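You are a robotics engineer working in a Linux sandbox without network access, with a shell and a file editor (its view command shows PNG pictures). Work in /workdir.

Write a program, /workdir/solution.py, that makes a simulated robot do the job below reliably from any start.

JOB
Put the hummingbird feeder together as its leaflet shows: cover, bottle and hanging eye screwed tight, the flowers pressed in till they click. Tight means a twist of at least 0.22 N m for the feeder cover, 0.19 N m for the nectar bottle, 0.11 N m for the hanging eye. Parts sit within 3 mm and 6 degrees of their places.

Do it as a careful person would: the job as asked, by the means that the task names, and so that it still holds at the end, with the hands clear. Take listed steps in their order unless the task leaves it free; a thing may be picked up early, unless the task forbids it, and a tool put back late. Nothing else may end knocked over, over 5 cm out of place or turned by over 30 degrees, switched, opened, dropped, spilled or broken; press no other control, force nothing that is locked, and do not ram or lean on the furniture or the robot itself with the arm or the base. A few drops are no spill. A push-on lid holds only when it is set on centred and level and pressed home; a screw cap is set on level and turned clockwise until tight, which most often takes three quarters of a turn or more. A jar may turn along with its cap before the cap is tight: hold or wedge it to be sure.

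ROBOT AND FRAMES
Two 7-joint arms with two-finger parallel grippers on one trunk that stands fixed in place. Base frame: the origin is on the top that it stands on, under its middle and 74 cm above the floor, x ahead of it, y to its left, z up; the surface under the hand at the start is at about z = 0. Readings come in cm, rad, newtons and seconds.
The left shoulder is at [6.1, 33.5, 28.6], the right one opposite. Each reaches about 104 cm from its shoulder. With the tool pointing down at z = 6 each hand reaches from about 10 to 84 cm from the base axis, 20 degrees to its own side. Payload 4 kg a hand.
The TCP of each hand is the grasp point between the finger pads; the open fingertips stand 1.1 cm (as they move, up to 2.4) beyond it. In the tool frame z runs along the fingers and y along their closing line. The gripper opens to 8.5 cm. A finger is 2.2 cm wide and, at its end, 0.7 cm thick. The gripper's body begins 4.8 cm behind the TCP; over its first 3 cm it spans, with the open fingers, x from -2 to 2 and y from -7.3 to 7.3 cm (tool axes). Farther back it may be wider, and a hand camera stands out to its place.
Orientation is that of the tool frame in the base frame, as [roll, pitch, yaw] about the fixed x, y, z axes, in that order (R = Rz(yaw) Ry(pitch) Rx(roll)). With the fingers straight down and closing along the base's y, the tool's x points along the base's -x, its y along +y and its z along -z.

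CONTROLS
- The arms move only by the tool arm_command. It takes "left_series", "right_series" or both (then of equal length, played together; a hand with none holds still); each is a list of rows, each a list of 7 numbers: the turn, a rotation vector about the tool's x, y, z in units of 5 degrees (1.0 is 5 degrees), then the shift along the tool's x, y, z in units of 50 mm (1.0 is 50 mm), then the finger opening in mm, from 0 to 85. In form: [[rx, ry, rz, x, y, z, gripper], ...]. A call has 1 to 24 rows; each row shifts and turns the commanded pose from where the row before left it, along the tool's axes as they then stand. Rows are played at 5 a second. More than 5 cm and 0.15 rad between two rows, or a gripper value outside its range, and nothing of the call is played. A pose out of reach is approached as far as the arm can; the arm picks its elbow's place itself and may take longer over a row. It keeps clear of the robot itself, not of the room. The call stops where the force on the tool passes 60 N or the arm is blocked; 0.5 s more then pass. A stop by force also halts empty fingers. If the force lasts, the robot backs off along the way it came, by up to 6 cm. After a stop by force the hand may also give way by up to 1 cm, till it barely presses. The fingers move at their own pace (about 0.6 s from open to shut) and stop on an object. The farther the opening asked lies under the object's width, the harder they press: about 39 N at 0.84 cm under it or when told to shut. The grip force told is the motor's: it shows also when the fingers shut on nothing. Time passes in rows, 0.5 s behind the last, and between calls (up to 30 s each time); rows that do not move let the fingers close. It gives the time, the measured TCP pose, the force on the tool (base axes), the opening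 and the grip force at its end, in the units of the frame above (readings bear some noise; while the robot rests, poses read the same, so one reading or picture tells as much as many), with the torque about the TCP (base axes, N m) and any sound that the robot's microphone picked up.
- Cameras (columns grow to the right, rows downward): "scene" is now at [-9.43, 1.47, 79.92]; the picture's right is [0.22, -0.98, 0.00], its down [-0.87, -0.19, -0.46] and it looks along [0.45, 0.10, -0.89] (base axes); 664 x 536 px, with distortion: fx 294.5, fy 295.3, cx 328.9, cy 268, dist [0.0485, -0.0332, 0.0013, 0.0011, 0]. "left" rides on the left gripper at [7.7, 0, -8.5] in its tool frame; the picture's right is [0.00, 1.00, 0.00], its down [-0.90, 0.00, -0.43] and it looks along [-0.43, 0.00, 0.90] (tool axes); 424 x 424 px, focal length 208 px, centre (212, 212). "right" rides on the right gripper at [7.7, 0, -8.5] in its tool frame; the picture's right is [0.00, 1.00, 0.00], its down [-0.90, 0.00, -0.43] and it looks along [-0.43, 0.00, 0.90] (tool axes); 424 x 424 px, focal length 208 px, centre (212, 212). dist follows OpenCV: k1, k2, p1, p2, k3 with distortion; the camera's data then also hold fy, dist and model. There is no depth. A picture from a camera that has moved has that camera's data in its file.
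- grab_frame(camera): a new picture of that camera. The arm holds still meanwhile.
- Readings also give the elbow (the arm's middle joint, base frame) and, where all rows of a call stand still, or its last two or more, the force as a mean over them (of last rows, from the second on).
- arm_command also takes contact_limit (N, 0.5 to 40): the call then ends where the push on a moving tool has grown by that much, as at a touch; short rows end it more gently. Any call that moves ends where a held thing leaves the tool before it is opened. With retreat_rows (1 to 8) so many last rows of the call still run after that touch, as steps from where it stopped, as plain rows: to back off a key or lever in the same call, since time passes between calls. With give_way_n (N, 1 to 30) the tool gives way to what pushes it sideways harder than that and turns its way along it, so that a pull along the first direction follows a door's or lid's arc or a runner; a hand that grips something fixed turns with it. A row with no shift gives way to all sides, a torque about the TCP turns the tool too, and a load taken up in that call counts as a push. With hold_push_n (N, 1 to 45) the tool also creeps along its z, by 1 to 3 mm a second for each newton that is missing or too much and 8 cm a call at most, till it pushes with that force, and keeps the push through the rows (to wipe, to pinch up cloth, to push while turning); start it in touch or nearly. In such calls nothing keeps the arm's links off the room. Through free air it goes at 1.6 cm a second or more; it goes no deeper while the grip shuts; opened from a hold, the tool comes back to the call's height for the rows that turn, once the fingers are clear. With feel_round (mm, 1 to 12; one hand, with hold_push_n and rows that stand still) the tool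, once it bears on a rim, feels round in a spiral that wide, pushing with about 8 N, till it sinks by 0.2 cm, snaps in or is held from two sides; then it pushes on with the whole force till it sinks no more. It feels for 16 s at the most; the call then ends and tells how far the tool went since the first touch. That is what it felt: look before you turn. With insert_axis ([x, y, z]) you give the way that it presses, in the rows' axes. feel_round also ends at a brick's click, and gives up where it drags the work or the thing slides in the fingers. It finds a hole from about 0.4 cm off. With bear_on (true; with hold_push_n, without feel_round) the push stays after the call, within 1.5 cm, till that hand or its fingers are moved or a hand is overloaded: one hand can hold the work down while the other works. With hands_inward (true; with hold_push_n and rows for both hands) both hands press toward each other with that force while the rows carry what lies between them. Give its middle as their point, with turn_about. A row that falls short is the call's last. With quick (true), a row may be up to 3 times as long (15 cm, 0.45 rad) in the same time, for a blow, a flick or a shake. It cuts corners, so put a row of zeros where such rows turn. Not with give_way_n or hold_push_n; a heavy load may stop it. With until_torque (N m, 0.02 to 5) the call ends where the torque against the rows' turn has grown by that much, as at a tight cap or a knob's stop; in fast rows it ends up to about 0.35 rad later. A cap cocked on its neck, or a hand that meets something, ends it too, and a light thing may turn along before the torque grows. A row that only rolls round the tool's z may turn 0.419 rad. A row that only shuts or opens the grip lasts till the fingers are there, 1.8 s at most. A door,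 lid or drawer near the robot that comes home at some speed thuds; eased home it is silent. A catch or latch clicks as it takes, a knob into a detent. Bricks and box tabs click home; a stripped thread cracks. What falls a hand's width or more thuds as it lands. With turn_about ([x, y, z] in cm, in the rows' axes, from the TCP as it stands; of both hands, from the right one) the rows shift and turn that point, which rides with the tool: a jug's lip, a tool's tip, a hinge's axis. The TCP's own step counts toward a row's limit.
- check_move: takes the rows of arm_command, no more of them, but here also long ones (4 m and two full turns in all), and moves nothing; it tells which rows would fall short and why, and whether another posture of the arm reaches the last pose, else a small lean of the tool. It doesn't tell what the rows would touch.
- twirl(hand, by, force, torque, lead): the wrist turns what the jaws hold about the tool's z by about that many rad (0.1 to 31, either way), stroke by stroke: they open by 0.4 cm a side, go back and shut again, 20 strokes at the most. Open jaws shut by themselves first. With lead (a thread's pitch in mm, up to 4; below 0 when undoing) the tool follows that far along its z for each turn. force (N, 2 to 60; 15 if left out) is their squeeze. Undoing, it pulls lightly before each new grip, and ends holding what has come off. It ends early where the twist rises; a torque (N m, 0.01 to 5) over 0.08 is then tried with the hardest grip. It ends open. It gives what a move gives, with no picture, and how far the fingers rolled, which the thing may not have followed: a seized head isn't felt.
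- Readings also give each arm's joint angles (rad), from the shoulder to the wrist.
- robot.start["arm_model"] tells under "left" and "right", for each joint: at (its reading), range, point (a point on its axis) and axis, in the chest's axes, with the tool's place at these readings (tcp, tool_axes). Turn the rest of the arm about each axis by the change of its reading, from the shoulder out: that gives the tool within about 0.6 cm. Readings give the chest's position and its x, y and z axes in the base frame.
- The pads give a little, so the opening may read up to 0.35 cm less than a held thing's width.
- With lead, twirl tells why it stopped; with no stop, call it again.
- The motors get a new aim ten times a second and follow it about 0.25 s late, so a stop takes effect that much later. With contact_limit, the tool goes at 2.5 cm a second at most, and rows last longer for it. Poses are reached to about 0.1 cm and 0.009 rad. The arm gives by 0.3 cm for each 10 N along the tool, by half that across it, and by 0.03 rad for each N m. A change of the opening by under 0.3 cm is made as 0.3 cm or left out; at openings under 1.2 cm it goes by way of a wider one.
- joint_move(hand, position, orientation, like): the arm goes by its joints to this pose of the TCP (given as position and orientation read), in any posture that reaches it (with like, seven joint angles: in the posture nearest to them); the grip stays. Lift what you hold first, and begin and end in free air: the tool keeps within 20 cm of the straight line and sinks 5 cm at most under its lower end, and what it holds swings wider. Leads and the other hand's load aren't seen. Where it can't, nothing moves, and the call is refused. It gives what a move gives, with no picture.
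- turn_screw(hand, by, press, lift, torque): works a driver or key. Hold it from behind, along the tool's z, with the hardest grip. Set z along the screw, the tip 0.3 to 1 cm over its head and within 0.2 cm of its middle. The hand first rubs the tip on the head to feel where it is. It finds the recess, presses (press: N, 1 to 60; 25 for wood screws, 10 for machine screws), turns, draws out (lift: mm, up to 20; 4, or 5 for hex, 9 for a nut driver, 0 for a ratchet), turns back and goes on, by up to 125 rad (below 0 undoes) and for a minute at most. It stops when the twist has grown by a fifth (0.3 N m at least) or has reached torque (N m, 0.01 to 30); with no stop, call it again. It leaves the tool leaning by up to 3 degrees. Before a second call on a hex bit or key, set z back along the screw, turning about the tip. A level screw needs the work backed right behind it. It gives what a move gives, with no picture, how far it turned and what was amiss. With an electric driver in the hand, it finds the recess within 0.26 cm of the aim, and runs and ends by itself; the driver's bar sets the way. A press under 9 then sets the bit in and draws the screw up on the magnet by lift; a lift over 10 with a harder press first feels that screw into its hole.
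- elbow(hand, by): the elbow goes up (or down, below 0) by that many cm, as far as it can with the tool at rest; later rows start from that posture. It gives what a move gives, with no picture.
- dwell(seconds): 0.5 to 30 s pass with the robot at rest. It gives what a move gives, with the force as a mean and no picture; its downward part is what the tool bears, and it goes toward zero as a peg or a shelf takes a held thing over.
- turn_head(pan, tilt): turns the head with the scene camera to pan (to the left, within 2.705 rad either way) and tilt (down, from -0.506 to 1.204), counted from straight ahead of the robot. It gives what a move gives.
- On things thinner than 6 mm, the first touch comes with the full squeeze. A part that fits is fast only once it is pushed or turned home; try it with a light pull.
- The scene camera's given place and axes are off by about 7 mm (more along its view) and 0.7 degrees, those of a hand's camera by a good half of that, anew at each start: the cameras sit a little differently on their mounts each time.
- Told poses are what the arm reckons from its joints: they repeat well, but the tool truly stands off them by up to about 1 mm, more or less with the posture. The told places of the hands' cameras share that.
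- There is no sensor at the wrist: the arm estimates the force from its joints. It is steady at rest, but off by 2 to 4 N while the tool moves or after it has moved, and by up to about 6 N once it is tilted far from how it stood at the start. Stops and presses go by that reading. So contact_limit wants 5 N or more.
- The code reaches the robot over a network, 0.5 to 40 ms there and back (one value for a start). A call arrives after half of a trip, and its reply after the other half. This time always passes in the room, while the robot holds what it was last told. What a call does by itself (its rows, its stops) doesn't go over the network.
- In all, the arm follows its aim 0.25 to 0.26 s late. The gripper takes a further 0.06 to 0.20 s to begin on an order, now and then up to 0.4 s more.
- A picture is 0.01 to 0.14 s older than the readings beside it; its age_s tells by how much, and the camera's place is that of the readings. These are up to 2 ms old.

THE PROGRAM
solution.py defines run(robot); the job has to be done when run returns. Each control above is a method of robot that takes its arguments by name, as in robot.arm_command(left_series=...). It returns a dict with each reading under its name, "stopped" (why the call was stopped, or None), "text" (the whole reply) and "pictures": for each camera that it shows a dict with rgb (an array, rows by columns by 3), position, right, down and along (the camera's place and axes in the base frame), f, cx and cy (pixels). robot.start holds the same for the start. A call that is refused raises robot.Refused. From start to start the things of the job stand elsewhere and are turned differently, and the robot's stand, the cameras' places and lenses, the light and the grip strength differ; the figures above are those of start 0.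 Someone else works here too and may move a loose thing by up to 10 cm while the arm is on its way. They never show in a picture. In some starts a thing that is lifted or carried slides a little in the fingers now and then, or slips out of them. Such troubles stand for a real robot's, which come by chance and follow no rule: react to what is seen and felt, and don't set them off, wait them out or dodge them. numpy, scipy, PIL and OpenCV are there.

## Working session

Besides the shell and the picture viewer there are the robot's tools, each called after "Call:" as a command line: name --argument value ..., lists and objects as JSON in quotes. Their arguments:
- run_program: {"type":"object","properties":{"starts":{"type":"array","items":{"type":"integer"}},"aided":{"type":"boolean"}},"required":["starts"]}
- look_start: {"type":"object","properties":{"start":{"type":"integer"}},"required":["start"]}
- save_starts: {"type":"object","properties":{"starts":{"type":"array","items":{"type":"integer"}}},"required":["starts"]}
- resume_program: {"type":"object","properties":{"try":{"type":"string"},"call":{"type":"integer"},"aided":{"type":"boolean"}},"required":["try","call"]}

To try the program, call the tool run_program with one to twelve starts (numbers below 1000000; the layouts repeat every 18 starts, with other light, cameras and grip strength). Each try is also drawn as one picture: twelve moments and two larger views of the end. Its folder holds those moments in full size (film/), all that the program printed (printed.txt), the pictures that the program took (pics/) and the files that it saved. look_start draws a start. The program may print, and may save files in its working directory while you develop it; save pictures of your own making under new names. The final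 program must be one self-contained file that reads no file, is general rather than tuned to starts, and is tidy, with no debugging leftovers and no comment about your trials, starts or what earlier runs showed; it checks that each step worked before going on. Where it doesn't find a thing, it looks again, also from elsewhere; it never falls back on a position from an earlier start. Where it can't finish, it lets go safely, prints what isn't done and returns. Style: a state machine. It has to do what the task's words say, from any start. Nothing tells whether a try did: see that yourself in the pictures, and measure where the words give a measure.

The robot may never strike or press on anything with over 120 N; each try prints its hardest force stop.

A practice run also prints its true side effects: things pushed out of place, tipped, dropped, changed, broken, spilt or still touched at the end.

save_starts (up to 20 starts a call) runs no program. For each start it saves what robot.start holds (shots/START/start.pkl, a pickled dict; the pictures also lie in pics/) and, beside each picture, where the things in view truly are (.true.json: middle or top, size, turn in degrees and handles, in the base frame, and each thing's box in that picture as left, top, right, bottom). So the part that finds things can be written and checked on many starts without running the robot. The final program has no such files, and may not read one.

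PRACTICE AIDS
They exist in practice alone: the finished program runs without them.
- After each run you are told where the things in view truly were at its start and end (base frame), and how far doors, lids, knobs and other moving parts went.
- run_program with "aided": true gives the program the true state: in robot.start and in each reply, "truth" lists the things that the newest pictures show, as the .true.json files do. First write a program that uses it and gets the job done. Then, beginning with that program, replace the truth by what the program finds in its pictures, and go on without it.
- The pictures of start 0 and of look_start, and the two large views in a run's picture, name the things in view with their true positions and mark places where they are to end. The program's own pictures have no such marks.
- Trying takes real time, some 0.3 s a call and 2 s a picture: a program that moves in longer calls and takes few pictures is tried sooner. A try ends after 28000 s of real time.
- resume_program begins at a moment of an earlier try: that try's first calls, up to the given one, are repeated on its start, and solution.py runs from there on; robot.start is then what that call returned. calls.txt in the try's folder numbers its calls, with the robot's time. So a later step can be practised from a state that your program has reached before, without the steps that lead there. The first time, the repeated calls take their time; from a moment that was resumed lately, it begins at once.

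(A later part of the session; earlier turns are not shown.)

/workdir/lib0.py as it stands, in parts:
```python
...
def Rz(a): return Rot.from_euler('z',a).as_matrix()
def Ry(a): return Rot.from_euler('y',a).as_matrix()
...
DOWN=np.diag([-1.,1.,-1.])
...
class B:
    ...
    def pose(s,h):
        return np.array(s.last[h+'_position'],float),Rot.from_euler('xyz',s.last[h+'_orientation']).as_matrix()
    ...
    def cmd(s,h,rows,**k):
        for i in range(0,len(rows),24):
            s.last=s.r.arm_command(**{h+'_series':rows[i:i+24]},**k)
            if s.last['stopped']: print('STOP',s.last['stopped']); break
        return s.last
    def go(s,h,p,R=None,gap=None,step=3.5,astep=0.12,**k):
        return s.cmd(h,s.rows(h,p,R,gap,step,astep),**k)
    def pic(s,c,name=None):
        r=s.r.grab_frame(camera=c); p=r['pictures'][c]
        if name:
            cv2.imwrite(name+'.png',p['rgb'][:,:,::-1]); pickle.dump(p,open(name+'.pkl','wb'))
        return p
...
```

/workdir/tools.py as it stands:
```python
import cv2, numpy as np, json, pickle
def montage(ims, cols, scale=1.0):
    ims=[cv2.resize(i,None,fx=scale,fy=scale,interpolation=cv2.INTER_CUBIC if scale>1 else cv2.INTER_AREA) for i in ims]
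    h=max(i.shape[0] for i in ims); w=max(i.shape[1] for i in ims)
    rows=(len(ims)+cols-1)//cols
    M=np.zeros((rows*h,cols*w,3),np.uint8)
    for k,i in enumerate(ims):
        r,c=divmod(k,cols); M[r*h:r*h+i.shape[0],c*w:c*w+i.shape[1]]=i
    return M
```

View /workdir/tmp/a.png

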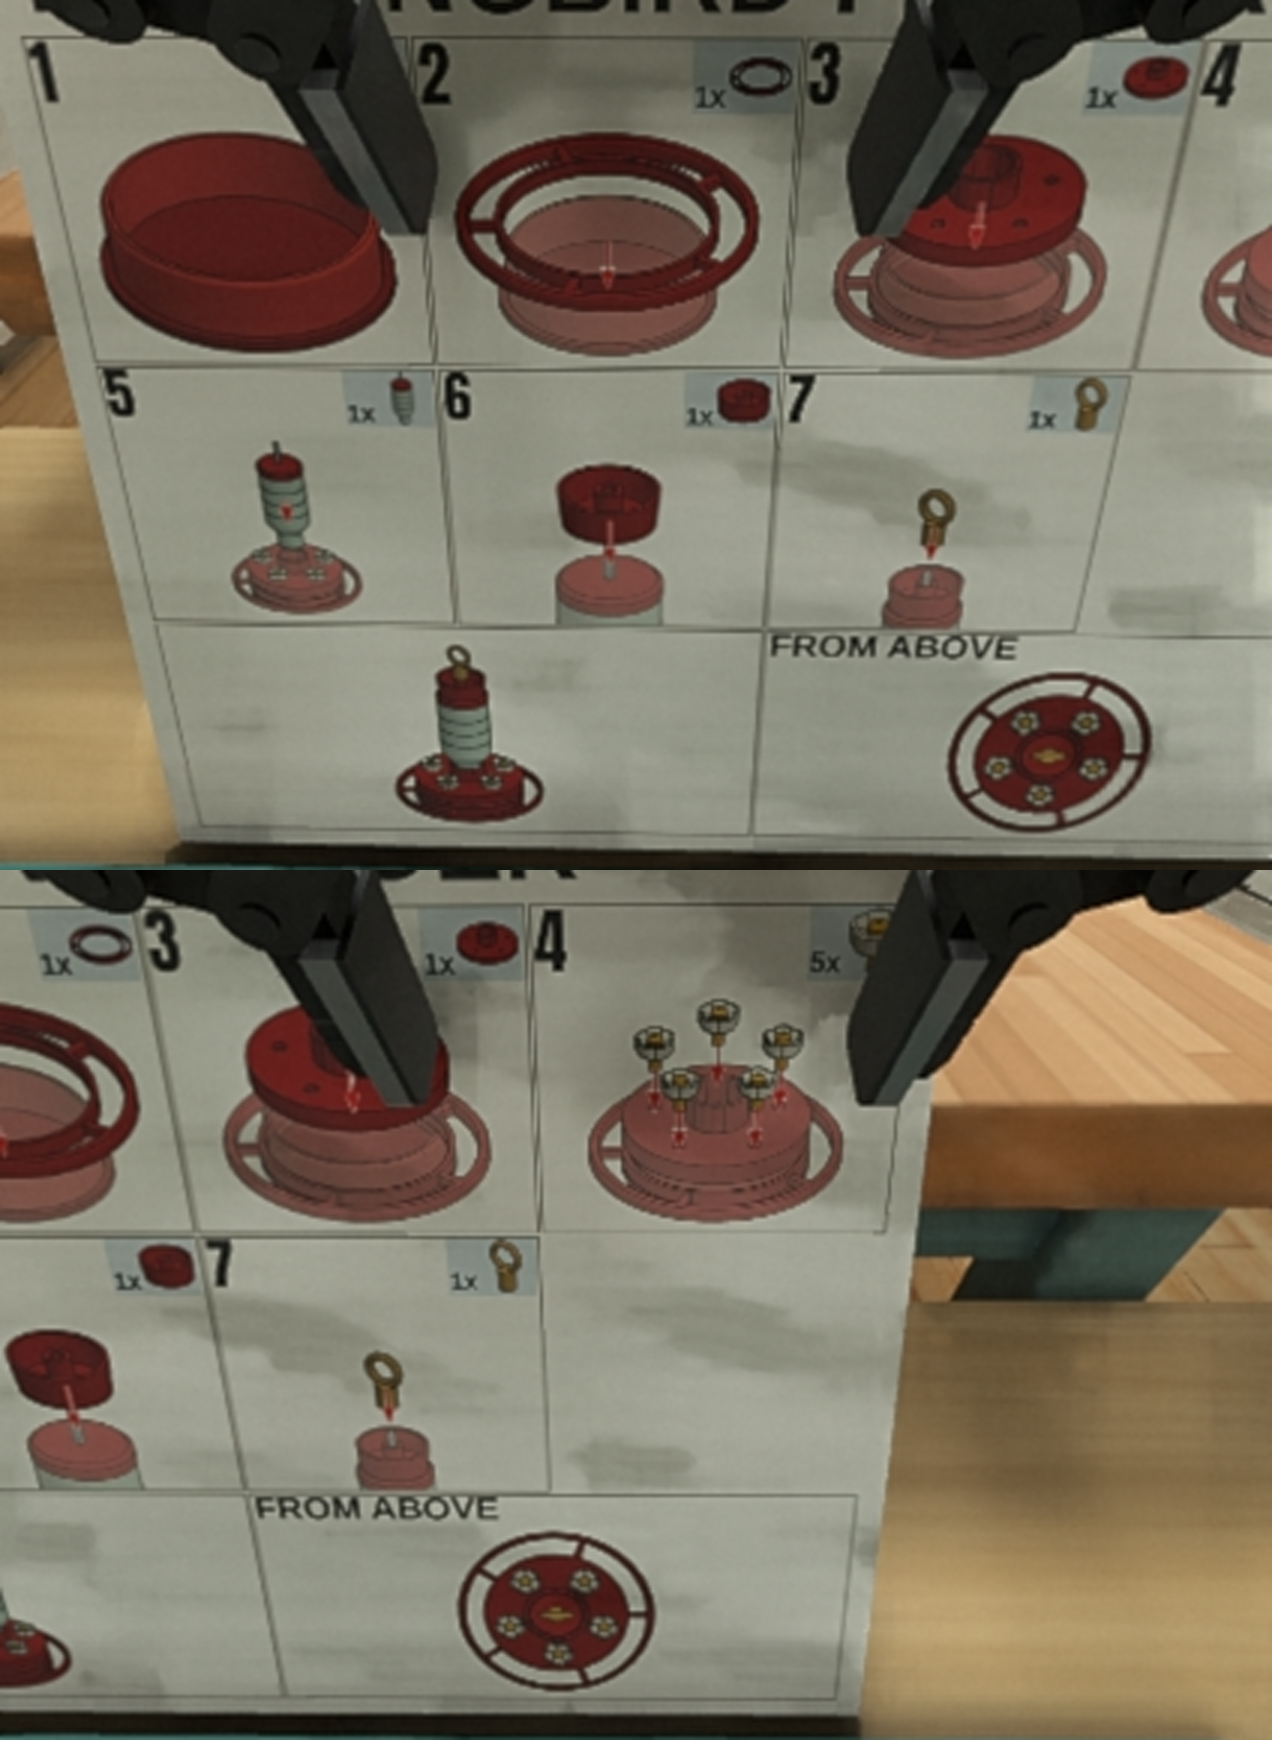

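Call:
run_program --starts '[4]' --aided true

```text
start 4: the program ran to its end; ended at 77 s after 65 calls; force stops 0; side effects: none; picture: runs/004_start4/film.png
truly, at the start (base frame, cm): perch ring middle [42.5, 29.5, 1.4], turned -90.0 degrees; ant moat middle [38.9, -17.2, 2.0], turned -90.0 degrees; feeder cover middle [20.6, -21.5, 2.6], turned -33.0 degrees; feeding flower middle [19.8, 23.3, 2.1], turned 99.0 degrees; feeding flower middle [25.6, -0.3, 2.1], turned 0.0 degrees; feeding flower middle [27.3, 36.7, 2.1], turned 55.0 degrees; feeding flower middle [25.6, 21.8, 2.1], turned -58.0 degrees; feeding flower middle [19.5, 38.3, 2.1], turned -89.0 degrees; nectar bottle middle [47.4, -24.0, 9.3], turned -90.0 degrees; hanging eye middle [47.6, -16.2, 1.6], turned -124.0 degrees; folded teal t-shirt middle [44.0, -41.3, 3.1], turned -89.0 degrees; nectar basin middle [31.4, 8.5, 2.6], turned -90.0 degrees; folded blue t-shirt middle [43.8, -41.0, 1.0], turned -91.0 degrees; teal board middle [35.9, 6.0, 1.3], turned -90.0 degrees; hummingbird feeder leaflet middle [63.3, 6.0, 13.3], turned -90.0 degrees; wooden tray middle [24.0, -38.0, 1.6], turned -90.0 degrees
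truly, at the end (base frame, cm): perch ring middle [42.5, 29.5, 1.4], turned -90.0 degrees; ant moat middle [38.9, -17.2, 2.0], turned -90.0 degrees; feeder cover middle [20.6, -21.5, 2.6], turned -33.0 degrees; feeding flower middle [19.8, 23.3, 2.1], turned 99.0 degrees; feeding flower middle [25.6, -0.3, 2.1], turned 0.0 degrees; feeding flower middle [27.3, 36.7, 2.1], turned 55.0 degrees; feeding flower middle [24.8, 29.2, 1.7], turned -145.0 degrees; feeding flower middle [19.5, 38.3, 2.1], turned -89.0 degrees; nectar bottle middle [49.0, -24.4, 9.4], turned -93.0 degrees; hanging eye middle [47.6, -16.2, 1.6], turned -124.0 degrees; folded teal t-shirt middle [44.0, -41.3, 3.1], turned -89.0 degrees; folded blue t-shirt middle [43.8, -41.0, 1.0], turned -91.0 degrees; wooden tray middle [24.0, -38.0, 1.6], turned -90.0 degrees; dryer ball middle [24.7, 49.5, 3.2], turned -90.0 degrees; teal board middle [35.9, 6.0, 1.3], turned -90.0 degrees; orange t-shirt middle [41.9, 53.2, 3.8], its own corners (two of the hem, then the upper outer ends) [[40.4, 51.2, 0.5], [41.2, 56.3, 0.6], [38.4, 61.6, 0.5], [47.0, 48.6, 0.5]], the middle of its top edge [41.5, 55.8, 7.4], 18% lying open
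ring 0 [45.70935763 29.5        14.36820819] [45.78 29.52 14.33]
ring 1 [36.12570369 29.5        13.14064507] [36.03 29.65 13.11]
ring 2 [31.21465921 29.5        11.73254485] [35.41 29.55 12.97]
basin 0 [34.63214842  8.5        11.57848632] [34.65  8.54 11.58]
basin 1 [29.58068486 13.1795544  12.87518676] [29.62 13.07 12.93]
basin 2 [29.55645264 19.1886732  10.39923063] [29.74 15.27 12.03]
flower 0 [28.85493921 21.8         7.08876445] [28.75 21.71  7.12]
flower 1 [25.43679869 22.74622223  7.97881186] [26.33 22.49  7.79]
flower 2 [24.85541466 26.11701922  8.43249854] [26.43 22.63  7.9 ]
cover 0 [ 23.83214842 -21.5         11.57848632] [ 23.9  -21.44  11.58]
cover 1 [ 19.74663397 -26.44771699  12.87518676] [ 21.38 -24.6   12.45]
cover 2 [ 18.59870595 -33.10327017  10.76464595] [ 21.41 -24.7   12.59]
moat 0 [ 42.15493921 -17.2          6.98876445] [ 42.2  -17.15   6.93]
moat 1 [ 37.9398067  -17.2          7.87881186] [ 37.94 -17.26   7.96]
moat 2 [ 33.65616699 -17.2          8.83250433] [ 35.78 -17.24   8.43]
eye 0 [ 48.75953099 -16.99327783   7.38866117] [ 48.83 -17.1    7.37]
eye 1 [ 46.80751827 -15.65783408   7.47881186] [ 46.85 -15.61   7.51]
bottle 0 [ 39.88543991 -24.          20.04562296] [ 39.88 -24.05  20.02]
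bottle 1 [ 37.45437238 -24.          14.64553728] [ 38.96 -23.97  18.07]
bottletop 0 [ 42.3158049  -24.          20.53244528] [ 42.01 -23.88  25.87]
bottletop 1 [ 46.43127452 -24.          22.74193377] [ 46.37 -24.02  22.64]
bottletop 2 [ 50.64924151 -24.          21.98619492] [ 50.67 -24.    22.11]
bottlebot 0 [ 41.66719926 -24.          10.62856445] [ 41.77 -24.03  11.3 ]
```

```bash
cd /workdir; python3 -c "
from tools import *
d='runs/004_start4/'
f=lambda k:cv2.imread(d+f'{k}.png')[::-1,::-1]
cv2.imwrite('tmp/a.png',montage([f(n+str(k)) for n in ['ring','basin','cover'] for k in range(3)],3,1.4))
cv2.imwrite('tmp/b.png',montage([f(n+str(k))[140:290,137:287] for n in ['flower','moat'] for k in range(3)]+[f('eye0')[140:290,137:287],f('eye1')[140:290,137:287]],4,3.2))
cv2.imwrite('tmp/c.png',montage([f(n) for n in ['bottle0','bottle1','bottletop0','bottletop1','bottletop2','bottlebot0']],3,1.4))
"
```

```text
(no output)
```

View /workdir/tmp/a.png

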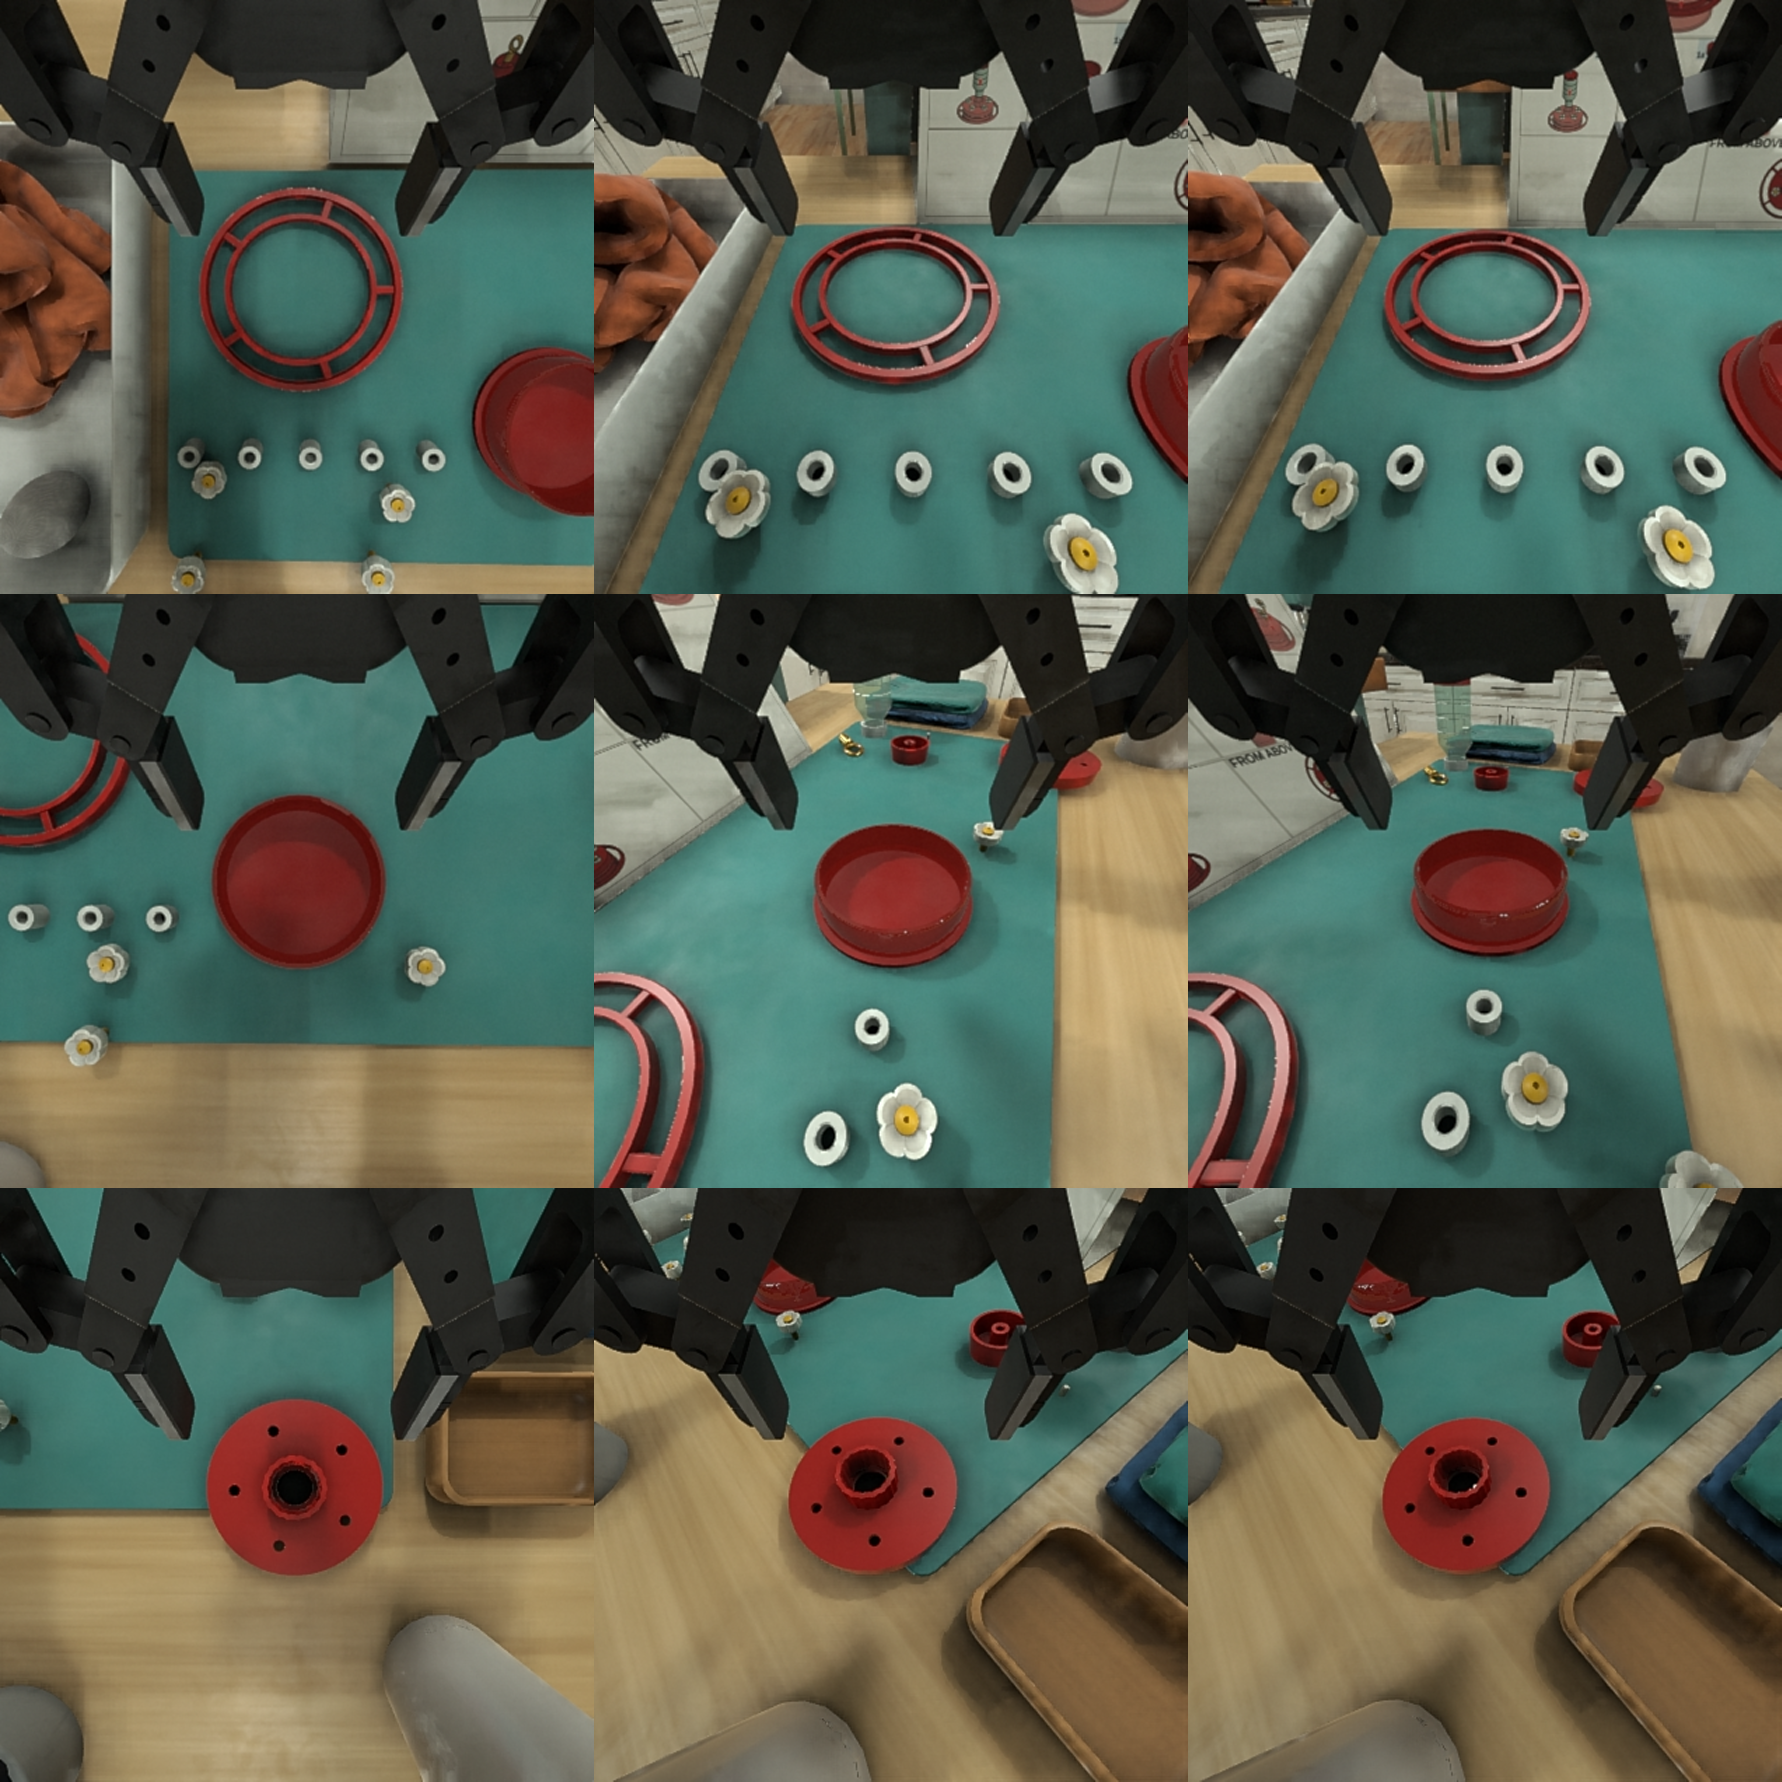

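View /workdir/tmp/b.png

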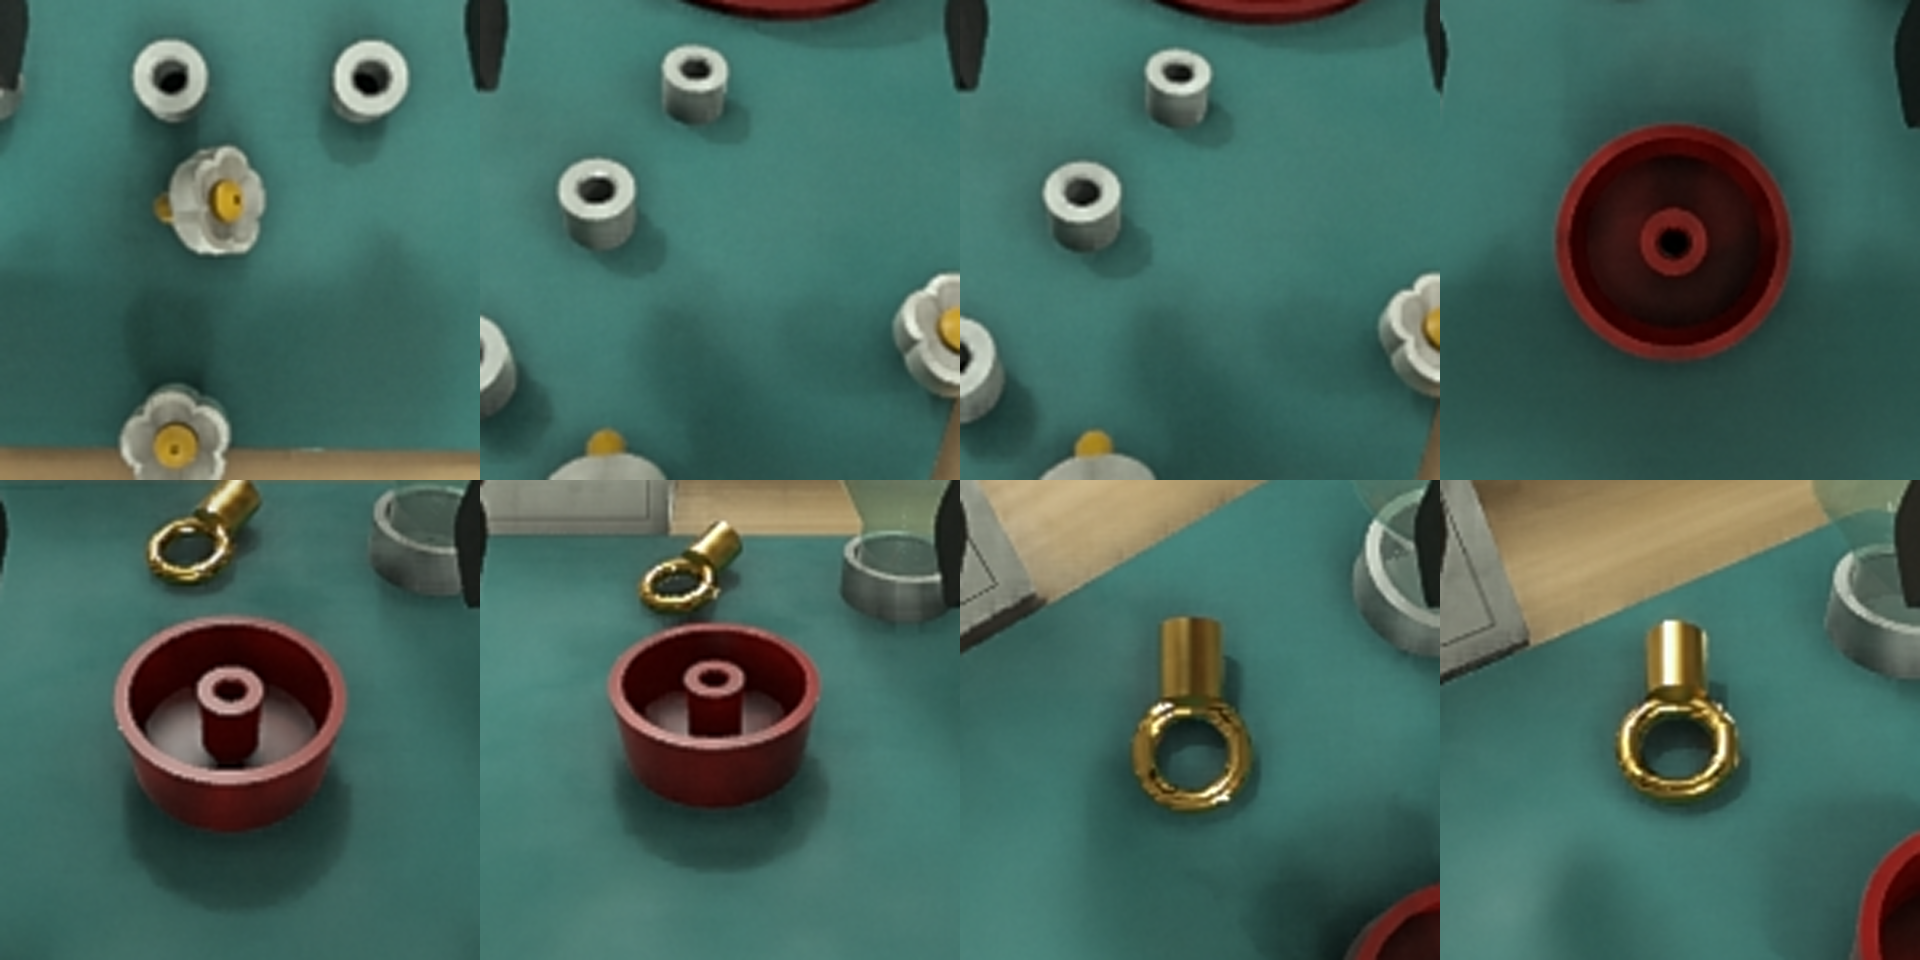

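View /workdir/tmp/c.png

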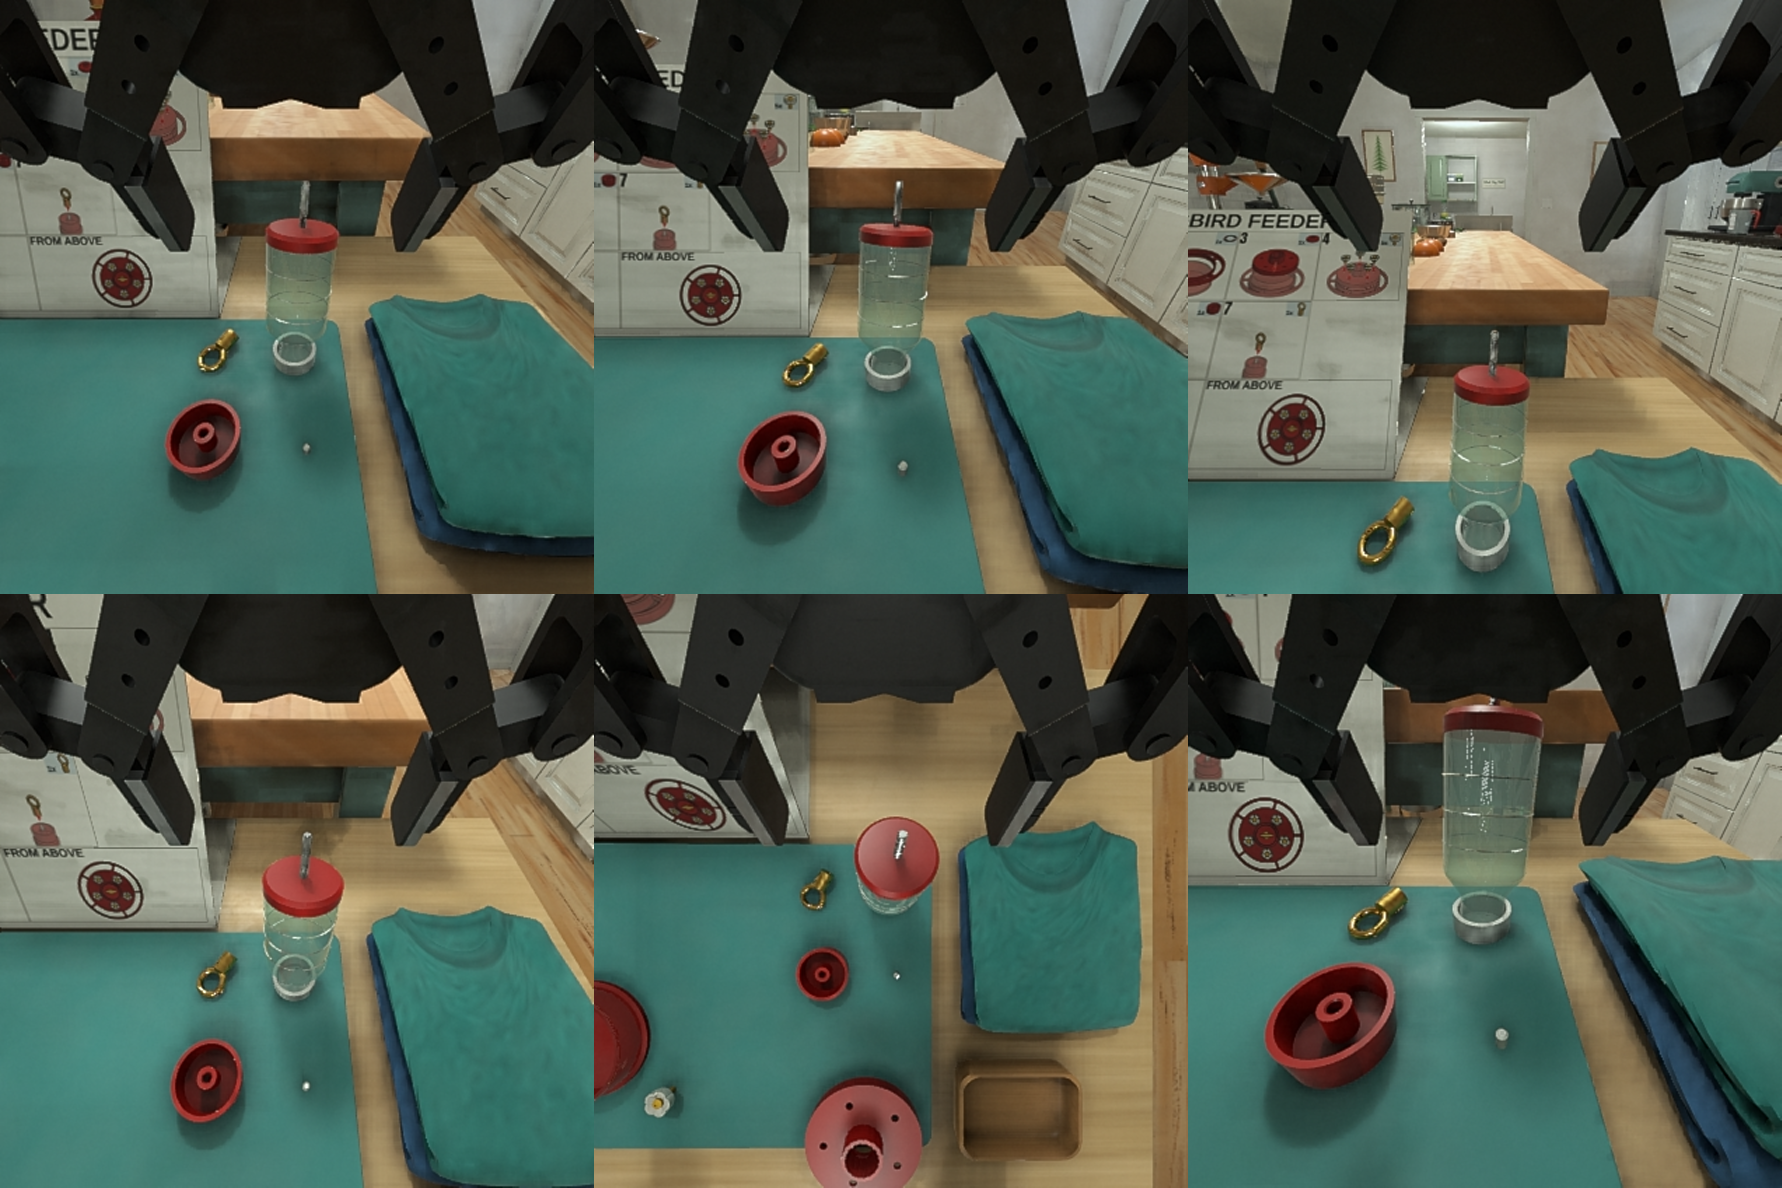

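```bash
cd /workdir; cat lib0.py > solution.py; cat >> solution.py <<'E'
def run(robot):
    b=B(robot)
    h='left'
    def show(tag,tp=None):
        p,R=b.pose(h); print(tag,b.last['t'],p,b.last[h+'_orientation'],b.last[h+'_ft_force'],b.last[h+'_wrist_torque'], '' if tp is None else np.round(p-tp,2))
    tp=np.array([32,15,14.]); b.go(h,tp,DOWN); show('go',tp)
    for i in range(2):
        b.cmd(h,[[0,0,0,0,0,0,85]]); show('zero',tp)
    for i in range(3):
        b.go(h,tp,DOWN); show('corr',tp)
    for i in range(6):
        b.cmd(h,[[0,0,0,0,0.01,0,85]]); show('y+.05')
    for i in range(6):
        b.cmd(h,[[0,0,0,0,-0.01,0,85]]); show('y-.05')
    for i in range(6):
        b.cmd(h,[[0,0,0,0.01,0,0,85]]); show('x-.05')
    for i in range(6):
        b.cmd(h,[[0,0,0,-0.01,0,0,85]]); show('x+.05')
    for g in (60,40,25,10,0,85):
        b.cmd(h,[[0,0,0,0,0,0,g]]); print(g,b.last['t'],b.last[h+'_finger_gap'],b.last[h+'_grip_force']); b.pic(h,f'gap{g}')
    print(robot.check_move(left_series=[[0,0,10,0,0,0,85],[0,0,10,0,0,0,85],[0,0,10,0,0,0,85],[0,0,10,0,0,0,85]]))
    def views(h,name,c,lst):
        for k,(yaw,tilt,dist) in enumerate(lst):
            R=Rz(yaw)@Ry(-tilt)@DOWN
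            a=np.array([-0.52,0,0.854]); cam=np.array(c)-dist*(R@a); p=cam-R@np.array([7.7,0,-8.5])
            b.go(h,p,R); pc=b.pic(h,f'{name}{k}'); print(name,k,np.round(p,2),b.pose(h)[0],b.last[h+'_joint angles'],b.last.get(h+" joints allow a turn about the tool's z of"))
            pickle.dump({k_:v for k_,v in b.last.items() if k_!='pictures'},open(f'{name}{k}_r.pkl','wb'))
    V=[(0,0,22),(0,-0.45,22),(-0.8,0,22),(-1.57,0,22),(-1.57,-0.45,22),(-1.57,0.3,24),(-2.4,0,22),(-0.8,0,30),(0.8,0,22),(1.57,0,22),(1.57,-0.45,22)]
    views('left','calL',(31,14,2),V)
    b.go('left',[35,40,30],DOWN)
    b.go('right',[35,0,30],DOWN)
    V=[(0,0,22),(0,-0.45,22),(0.8,0,22),(1.57,0,22),(1.57,-0.45,22),(1.57,0.3,24),(2.4,0,22),(0.8,0,30),(-0.8,0,22),(-1.57,0,22),(-1.57,-0.45,22)]
    views('right','calR',(31,14,2),V)
E
```

```text
(no output)
```

Call:
run_program --starts '[4]'

```text
start 4: the program ran to its end; ended at 79 s after 89 calls; force stops 0; side effects: none; picture: runs/005_start4/film.png
truly, at the start (base frame, cm): perch ring middle [42.5, 29.5, 1.4], turned -90.0 degrees; ant moat middle [38.9, -17.2, 2.0], turned -90.0 degrees; feeder cover middle [20.6, -21.5, 2.6], turned -33.0 degrees; feeding flower middle [19.8, 23.3, 2.1], turned 99.0 degrees; feeding flower middle [25.6, -0.3, 2.1], turned 0.0 degrees; feeding flower middle [27.3, 36.7, 2.1], turned 55.0 degrees; feeding flower middle [25.6, 21.8, 2.1], turned -58.0 degrees; feeding flower middle [19.5, 38.3, 2.1], turned -89.0 degrees; nectar bottle middle [47.4, -24.0, 9.3], turned -90.0 degrees; hanging eye middle [47.6, -16.2, 1.6], turned -124.0 degrees; folded teal t-shirt middle [44.0, -41.3, 3.1], turned -89.0 degrees; nectar basin middle [31.4, 8.5, 2.6], turned -90.0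 degrees; folded blue t-shirt middle [43.8, -41.0, 1.0], turned -91.0 degrees; teal board middle [35.9, 6.0, 1.3], turned -90.0 degrees; hummingbird feeder leaflet middle [63.3, 6.0, 13.3], turned -90.0 degrees; wooden tray middle [24.0, -38.0, 1.6], turned -90.0 degrees
truly, at the end (base frame, cm): perch ring middle [42.5, 29.5, 1.4], turned -90.0 degrees; ant moat middle [38.9, -17.2, 2.0], turned -90.0 degrees; feeder cover middle [20.6, -21.5, 2.6], turned -33.0 degrees; feeding flower middle [19.8, 23.3, 2.1], turned 99.0 degrees; feeding flower middle [25.6, -0.3, 2.1], turned 0.0 degrees; feeding flower middle [27.3, 36.7, 2.1], turned 55.0 degrees; feeding flower middle [25.6, 21.8, 2.1], turned -58.0 degrees; feeding flower middle [19.5, 38.3, 2.1], turned -89.0 degrees; nectar bottle middle [47.4, -24.0, 9.3], turned -90.0 degrees; hanging eye middle [47.6, -16.2, 1.6], turned -124.0 degrees; nectar basin middle [31.4, 8.5, 2.6], turned -90.0 degrees; teal board middle [35.9, 6.0, 1.3], turned -90.0 degrees; orange t-shirt middle [41.9, 53.2, 3.8], its own corners (two of the hem, then the upper outer ends) [[40.4, 51.2, 0.5], [41.2, 56.3, 0.6], [38.4, 61.6, 0.5], [47.0, 48.6, 0.5]], the middle of its top edge [41.5, 55.8, 7.4], 18% lying open; dryer ball middle [24.7, 49.5, 3.2], turned -90.0 degrees; wash basket middle [36.9, 54.0, 2.8], turned -90.0 degrees; hummingbird feeder leaflet middle [63.3, 6.0, 13.3], turned -90.0 degrees
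}}
calL 0 [27.26 14.   12.29] [27.18 14.02 12.29] [-0.131, 0.538, -1.166, 2.258, 0.721, 0.796, 1.611] [2.269, -6.283]
calL 1 [32.11 14.   12.89] [32.15 13.93 12.91] [-0.229, 0.927, -1.166, 1.805, 0.508, 1.269, 2.021] [1.745, -6.283]
calL 2 [28.39 16.68 12.29] [28.34 16.71 12.27] [-0.316, 0.723, -1.417, 2.281, 0.916, 0.976, 2.257] [1.396, -6.283]
calL 3 [31.   17.74 12.29] [31.04 17.73 12.28] [-0.394, 0.925, -1.569, 2.234, 1.035, 1.185, 2.981] [0.524, -6.283]
calL 4 [31.   12.89 12.89] [30.94 12.83 12.88] [0.216, 0.946, -1.232, 1.869, 0.887, 1.567, 2.889] [0.349, -6.283]
calL 5 [30.99 22.11 12.05] [31.13 22.16 12.03] [-0.787, 1.332, -1.92, 2.382, 1.183, 1.319, 3.067] [0.349, -6.283]
calL 6 [33.76 16.53 12.29] [32.17 19.24 12.11] [-0.265, 1.693, -2.295, 2.269, 1.206, 2.049, 3.058] [0.0, -6.283]
calL 7 [25.5  19.67 19.12] [25.48 19.76 19.12] [-0.391, 1.045, -2.044, 2.267, 0.881, 1.555, 1.943] [1.571, -6.283]
calL 8 [28.39 11.32 12.29] [28.47 11.26 12.32] [-0.129, 0.789, -1.389, 2.171, 0.935, 1.044, 0.55] [2.967, -6.109]
calL 9 [31.   10.26 12.29] [30.99 10.25 12.27] [-0.068, 0.679, -1.185, 2.105, 0.815, 0.927, -0.014] [3.665, -5.236]
calL 10 [31.   15.11 12.89] [30.94 15.15 12.95] [-0.77, 0.819, -1.45, 2.386, 0.923, 0.534, 0.271] [3.316, -5.236]
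calR 0 [27.26 14.   12.29] [27.28 13.99 12.29] [0.677, 0.845, -0.855, 1.503, 0.681, 1.112, 1.464] [5.76, -1.92]
calR 1 [32.11 14.   12.89] [32.04 14.03 12.94] [0.485, 1.115, -0.997, 1.094, 0.438, 1.447, 1.873] [5.585, -1.396]
calR 2 [28.39 11.32 12.29] [28.51 11.33 12.28] [0.532, 0.911, -1.066, 1.571, 0.85, 1.185, 2.162] [6.283, -1.047]
calR 3 [31.   10.26 12.29] [30.98 10.22 12.28] [0.431, 1.0, -1.216, 1.566, 0.969, 1.274, 2.906] [6.283, -0.175]
calR 4 [31.   15.11 12.89] [30.91 15.11 12.82] [0.86, 1.332, -1.377, 0.801, 1.23, 2.047, 3.063] [6.283, 0.0]
calR 5 [30.99  5.89 12.05] [30.98  5.92 12.24] [0.082, 1.234, -1.646, 1.957, 1.37, 1.25, 2.644] [6.283, -0.349]
calR 6 [33.76 11.47 12.29] [32.29  8.54 12.13] [0.319, 1.588, -2.025, 1.73, 1.564, 1.864, 3.054] [6.109, 0.0]
calR 7 [25.5   8.33 19.12] [25.53  8.28 19.12] [0.429, 1.199, -1.766, 1.625, 1.185, 1.731, 1.822] [6.283, -1.222]
calR 8 [28.39 16.68 12.29] [28.41 16.64 12.23] [0.576, 1.203, -1.435, 1.375, 1.18, 1.52, 0.428] [4.887, -2.618]
calR 9 [31.   17.74 12.29] [30.96 17.76 12.26] [0.583, 1.162, -1.33, 1.297, 1.11, 1.464, -0.232] [4.189, -3.316]
calR 10 [31.   12.89 12.89] [30.98 12.92 13.02] [0.147, 1.119, -1.468, 1.901, 1.381, 0.935, -0.497] [4.712, -3.491]
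```

```bash
cd /workdir; cat runs/005*/printed.txt | head -40
```

```text
go 1.9 [31.89 14.99 14.01] [3.14, -0.002, 3.141] [0.7, 0.5, 0.2] [0.0, 0.15, 0.13] [-0.11 -0.01  0.01]
zero 2.6 [31.92 15.   14.04] [3.14, 0.0, 3.141] [0.7, 0.5, 0.1] [0.0, 0.16, 0.13] [-0.08  0.    0.04]
zero 3.4 [31.91 15.   14.04] [3.14, 0.0, 3.141] [0.6, 0.6, 0.3] [-0.01, 0.14, 0.12] [-0.09  0.    0.04]
corr 4.1 [32.03 14.98 13.94] [3.14, 0.0, 3.141] [0.0, 0.9, -0.2] [-0.08, 0.08, 0.11] [ 0.03 -0.02 -0.06]
corr 4.8 [32.04 15.02 14.04] [3.14, 0.0, 3.141] [0.6, 0.5, -0.5] [-0.09, 0.15, 0.09] [0.04 0.02 0.04]
corr 5.5 [31.93 14.99 14.01] [-3.135, 0.0, -3.141] [1.0, 1.0, -0.8] [-0.25, 0.2, -0.02] [-0.07 -0.01  0.01]
y+.05 6.3 [31.95 14.99 14.01] [-3.135, 0.0, -3.141] [1.1, 0.9, -0.9] [-0.24, 0.19, -0.02] 
y+.05 7.0 [31.92 15.07 14.03] [-3.133, 0.0, -3.141] [0.5, 1.3, -0.5] [-0.3, 0.11, 0.02] 
y+.05 7.7 [31.93 15.07 14.04] [-3.135, 0.0, -3.141] [0.6, 1.2, -0.6] [-0.28, 0.12, 0.03] 
y+.05 8.4 [31.91 15.18 14.02] [-3.133, 0.0, -3.141] [1.0, 0.4, 0.4] [-0.15, 0.15, 0.01] 
y+.05 9.2 [31.93 15.18 14.03] [-3.135, 0.0, -3.141] [0.9, 0.5, 0.3] [-0.15, 0.15, 0.02] 
y+.05 9.9 [32.01 15.3  14.03] [-3.133, 0.0, -3.141] [0.6, -0.1, 1.1] [-0.07, 0.06, 0.04] 
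y-.05 10.6 [32.   15.3  14.02] [-3.135, 0.0, -3.141] [0.6, -0.2, 1.0] [-0.06, 0.07, 0.05] 
y-.05 11.3 [32.04 15.19 14.02] [-3.135, 0.0, -3.141] [0.2, -0.1, 0.7] [-0.05, 0.0, 0.02] 
y-.05 12.1 [32.03 15.19 14.02] [-3.135, 0.0, -3.141] [0.2, -0.2, 0.8] [-0.03, 0.01, 0.01] 
y-.05 12.8 [31.93 15.1  14.  ] [-3.135, 0.0, -3.141] [0.6, 0.5, -0.4] [-0.11, 0.01, 0.03] 
y-.05 13.5 [31.94 15.1  14.  ] [-3.135, 0.0, -3.141] [0.6, 0.5, -0.3] [-0.1, 0.0, 0.02] 
y-.05 14.2 [31.93 15.   14.02] [-3.135, 0.0, -3.141] [0.4, 1.4, -0.2] [-0.2, -0.02, -0.01] 
x-.05 15.0 [31.93 15.   14.01] [-3.135, 0.0, -3.141] [0.3, 1.5, -0.2] [-0.22, -0.04, 0.0] 
x-.05 15.7 [31.84 14.97 14.  ] [-3.135, 0.0, -3.141] [-0.4, 0.8, -0.6] [-0.15, -0.13, 0.02] 
x-.05 16.4 [31.78 15.   13.99] [-3.133, 0.0, -3.141] [-0.2, 0.1, -0.3] [0.0, -0.1, 0.02] 
x-.05 17.1 [31.8  15.01 14.  ] [-3.135, 0.0, -3.141] [-0.2, 0.1, -0.3] [-0.01, -0.11, 0.01] 
x-.05 17.9 [31.66 14.98 14.02] [-3.135, 0.0, -3.141] [0.2, -0.2, 0.3] [0.01, -0.06, 0.0] 
x-.05 18.6 [31.68 14.99 14.03] [-3.135, 0.0, -3.141] [0.3, -0.2, 0.3] [0.02, -0.04, -0.01] 
x+.05 19.3 [31.68 14.99 14.02] [-3.135, 0.0, -3.141] [0.2, -0.2, 0.3] [0.02, -0.06, 0.0] 
x+.05 20.0 [31.8  14.99 14.01] [-3.135, 0.0, -3.141] [-0.6, -0.1, 0.2] [0.0, -0.19, 0.0] 
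x+.05 20.8 [31.78 14.99 14.  ] [-3.135, 0.0, -3.141] [-0.6, -0.2, 0.2] [0.0, -0.19, 0.0] 
x+.05 21.5 [31.92 15.01 13.99] [-3.135, 0.0, -3.141] [-1.2, 0.7, -0.6] [-0.1, -0.28, 0.01] 
x+.05 22.2 [31.9  15.01 13.98] [-3.135, 0.0, -3.141] [-1.2, 0.7, -0.5] [-0.09, -0.28, 0.01] 
x+.05 22.9 [32.01 15.   13.99] [-3.135, 0.0, -3.141] [-1.2, 0.9, -0.5] [-0.22, -0.28, -0.01] 
60 24.1 6.05 0.0
40 25.2 4.03 0.0
25 26.6 2.52 0.0
10 27.8 1.05 0.1
0 28.9 0.0 29.3
85 30.3 8.53 0.1
{'stopped': None, 'text': 'left hand would fall short: row 3, 4 (row 3: joint 6, 7 at its end (1 is at the shoulder); short by 0.1 cm and 0.524 rad; another posture of the arm reaches the last pose)', 'left hand would fall short': 'row 3, 4 (row 3: joint 6, 7 at its end (1 is at the shoulder); short by 0.1 cm and 0.524 rad; another posture of the arm reaches the last pose)', 'pictures': {}}
calL 0 [27.26 14.   12.29] [27.18 14.02 12.29] [-0.131, 0.538, -1.166, 2.258, 0.721, 0.796, 1.611] [2.269, -6.283]
calL 1 [32.11 14.   12.89] [32.15 13.93 12.91] [-0.229, 0.927, -1.166, 1.805, 0.508, 1.269, 2.021] [1.745, -6.283]
calL 2 [28.39 16.68 12.29] [28.34 16.71 12.27] [-0.316, 0.723, -1.417, 2.281, 0.916, 0.976, 2.257] [1.396, -6.283]
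```

```bash
cd /workdir; cat > vis0.py <<'E'
import numpy as np, cv2, pickle
from scipy.spatial.transform import Rotation as Rot
from scipy.optimize import least_squares
from scipy.ndimage import map_coordinates
class Cam:
    def __init__(s,p,fix=None):
        s.rgb=p['rgb']; s.p0=np.array(p['position'],float); A=np.stack([p['right'],p['down'],p['along']],1)
        u,_,v=np.linalg.svd(A); s.A0=u@v; s.f=p['f']; s.c=np.array([p['cx'],p['cy']]); s.set(np.zeros(6) if fix is None else fix)
    def set(s,x):
        s.p=s.p0+s.A0@x[:3]; s.A=s.A0@Rot.from_rotvec(x[3:6]).as_matrix()
    def proj(s,P):
        q=(np.asarray(P,float)-s.p)@s.A
        return q[...,:2]/q[...,2:]*s.f+s.c
    def ray(s,uv):
        uv=np.asarray(uv,float); q=np.concatenate([(uv-s.c)/s.f,np.ones(uv.shape[:-1]+(1,))],-1); return q@s.A.T
    def hit(s,uv,z):
        d=s.ray(uv); return s.p+d*((z-s.p[2])/d[...,2:])
def circ(c,r,n=90):
    a=np.arange(n)*2*np.pi/n
    return np.array(c)+r*np.stack([np.cos(a),np.sin(a),0*a],1)
def load(f,fix=None): return Cam(pickle.load(open(f+'.pkl','rb')),fix)
def overlay(cam,curves,centre,half,scale,gamma=0.7):
    u,v=cam.proj(centre); u0=int(u-half); v0=int(v-half)
    M=np.array([[scale,0,-u0*scale],[0,scale,-v0*scale]],float)
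    im=cv2.warpAffine(cam.rgb[:,:,::-1],M,(int(2*half*scale),)*2,flags=cv2.INTER_CUBIC)
    im=(255*(im/255.)**gamma).astype(np.uint8)
    for k,P in enumerate(curves):
        q=(cam.proj(P)-[u0,v0])*scale
        for a in q: cv2.circle(im,(int(a[0]*8),int(a[1]*8)),6,[(0,255,255),(255,255,0),(255,255,255),(255,0,255),(0,255,0)][k%5],-1,cv2.LINE_AA,3)
    return im[::-1,::-1].copy()
E
cat > t1.py <<'E'
from vis0 import *; from tools import montage
def blobs(cam):
    out={}
    g=cam.rgb.astype(float).min(2)
    for k,y in enumerate([19,23.5,28,32.5,37]):
        pass
c=load('runs/005_start4/calL0')
cv2.imwrite('tmp/a.png',montage([load(f'runs/005_start4/{n}').rgb[::-1,::-1,::-1] for n in ['calL0','calL3','calL9','calR4','gap40','gap0']],3,1.2))
E
python3 t1.py
```

```text
(no output)
```

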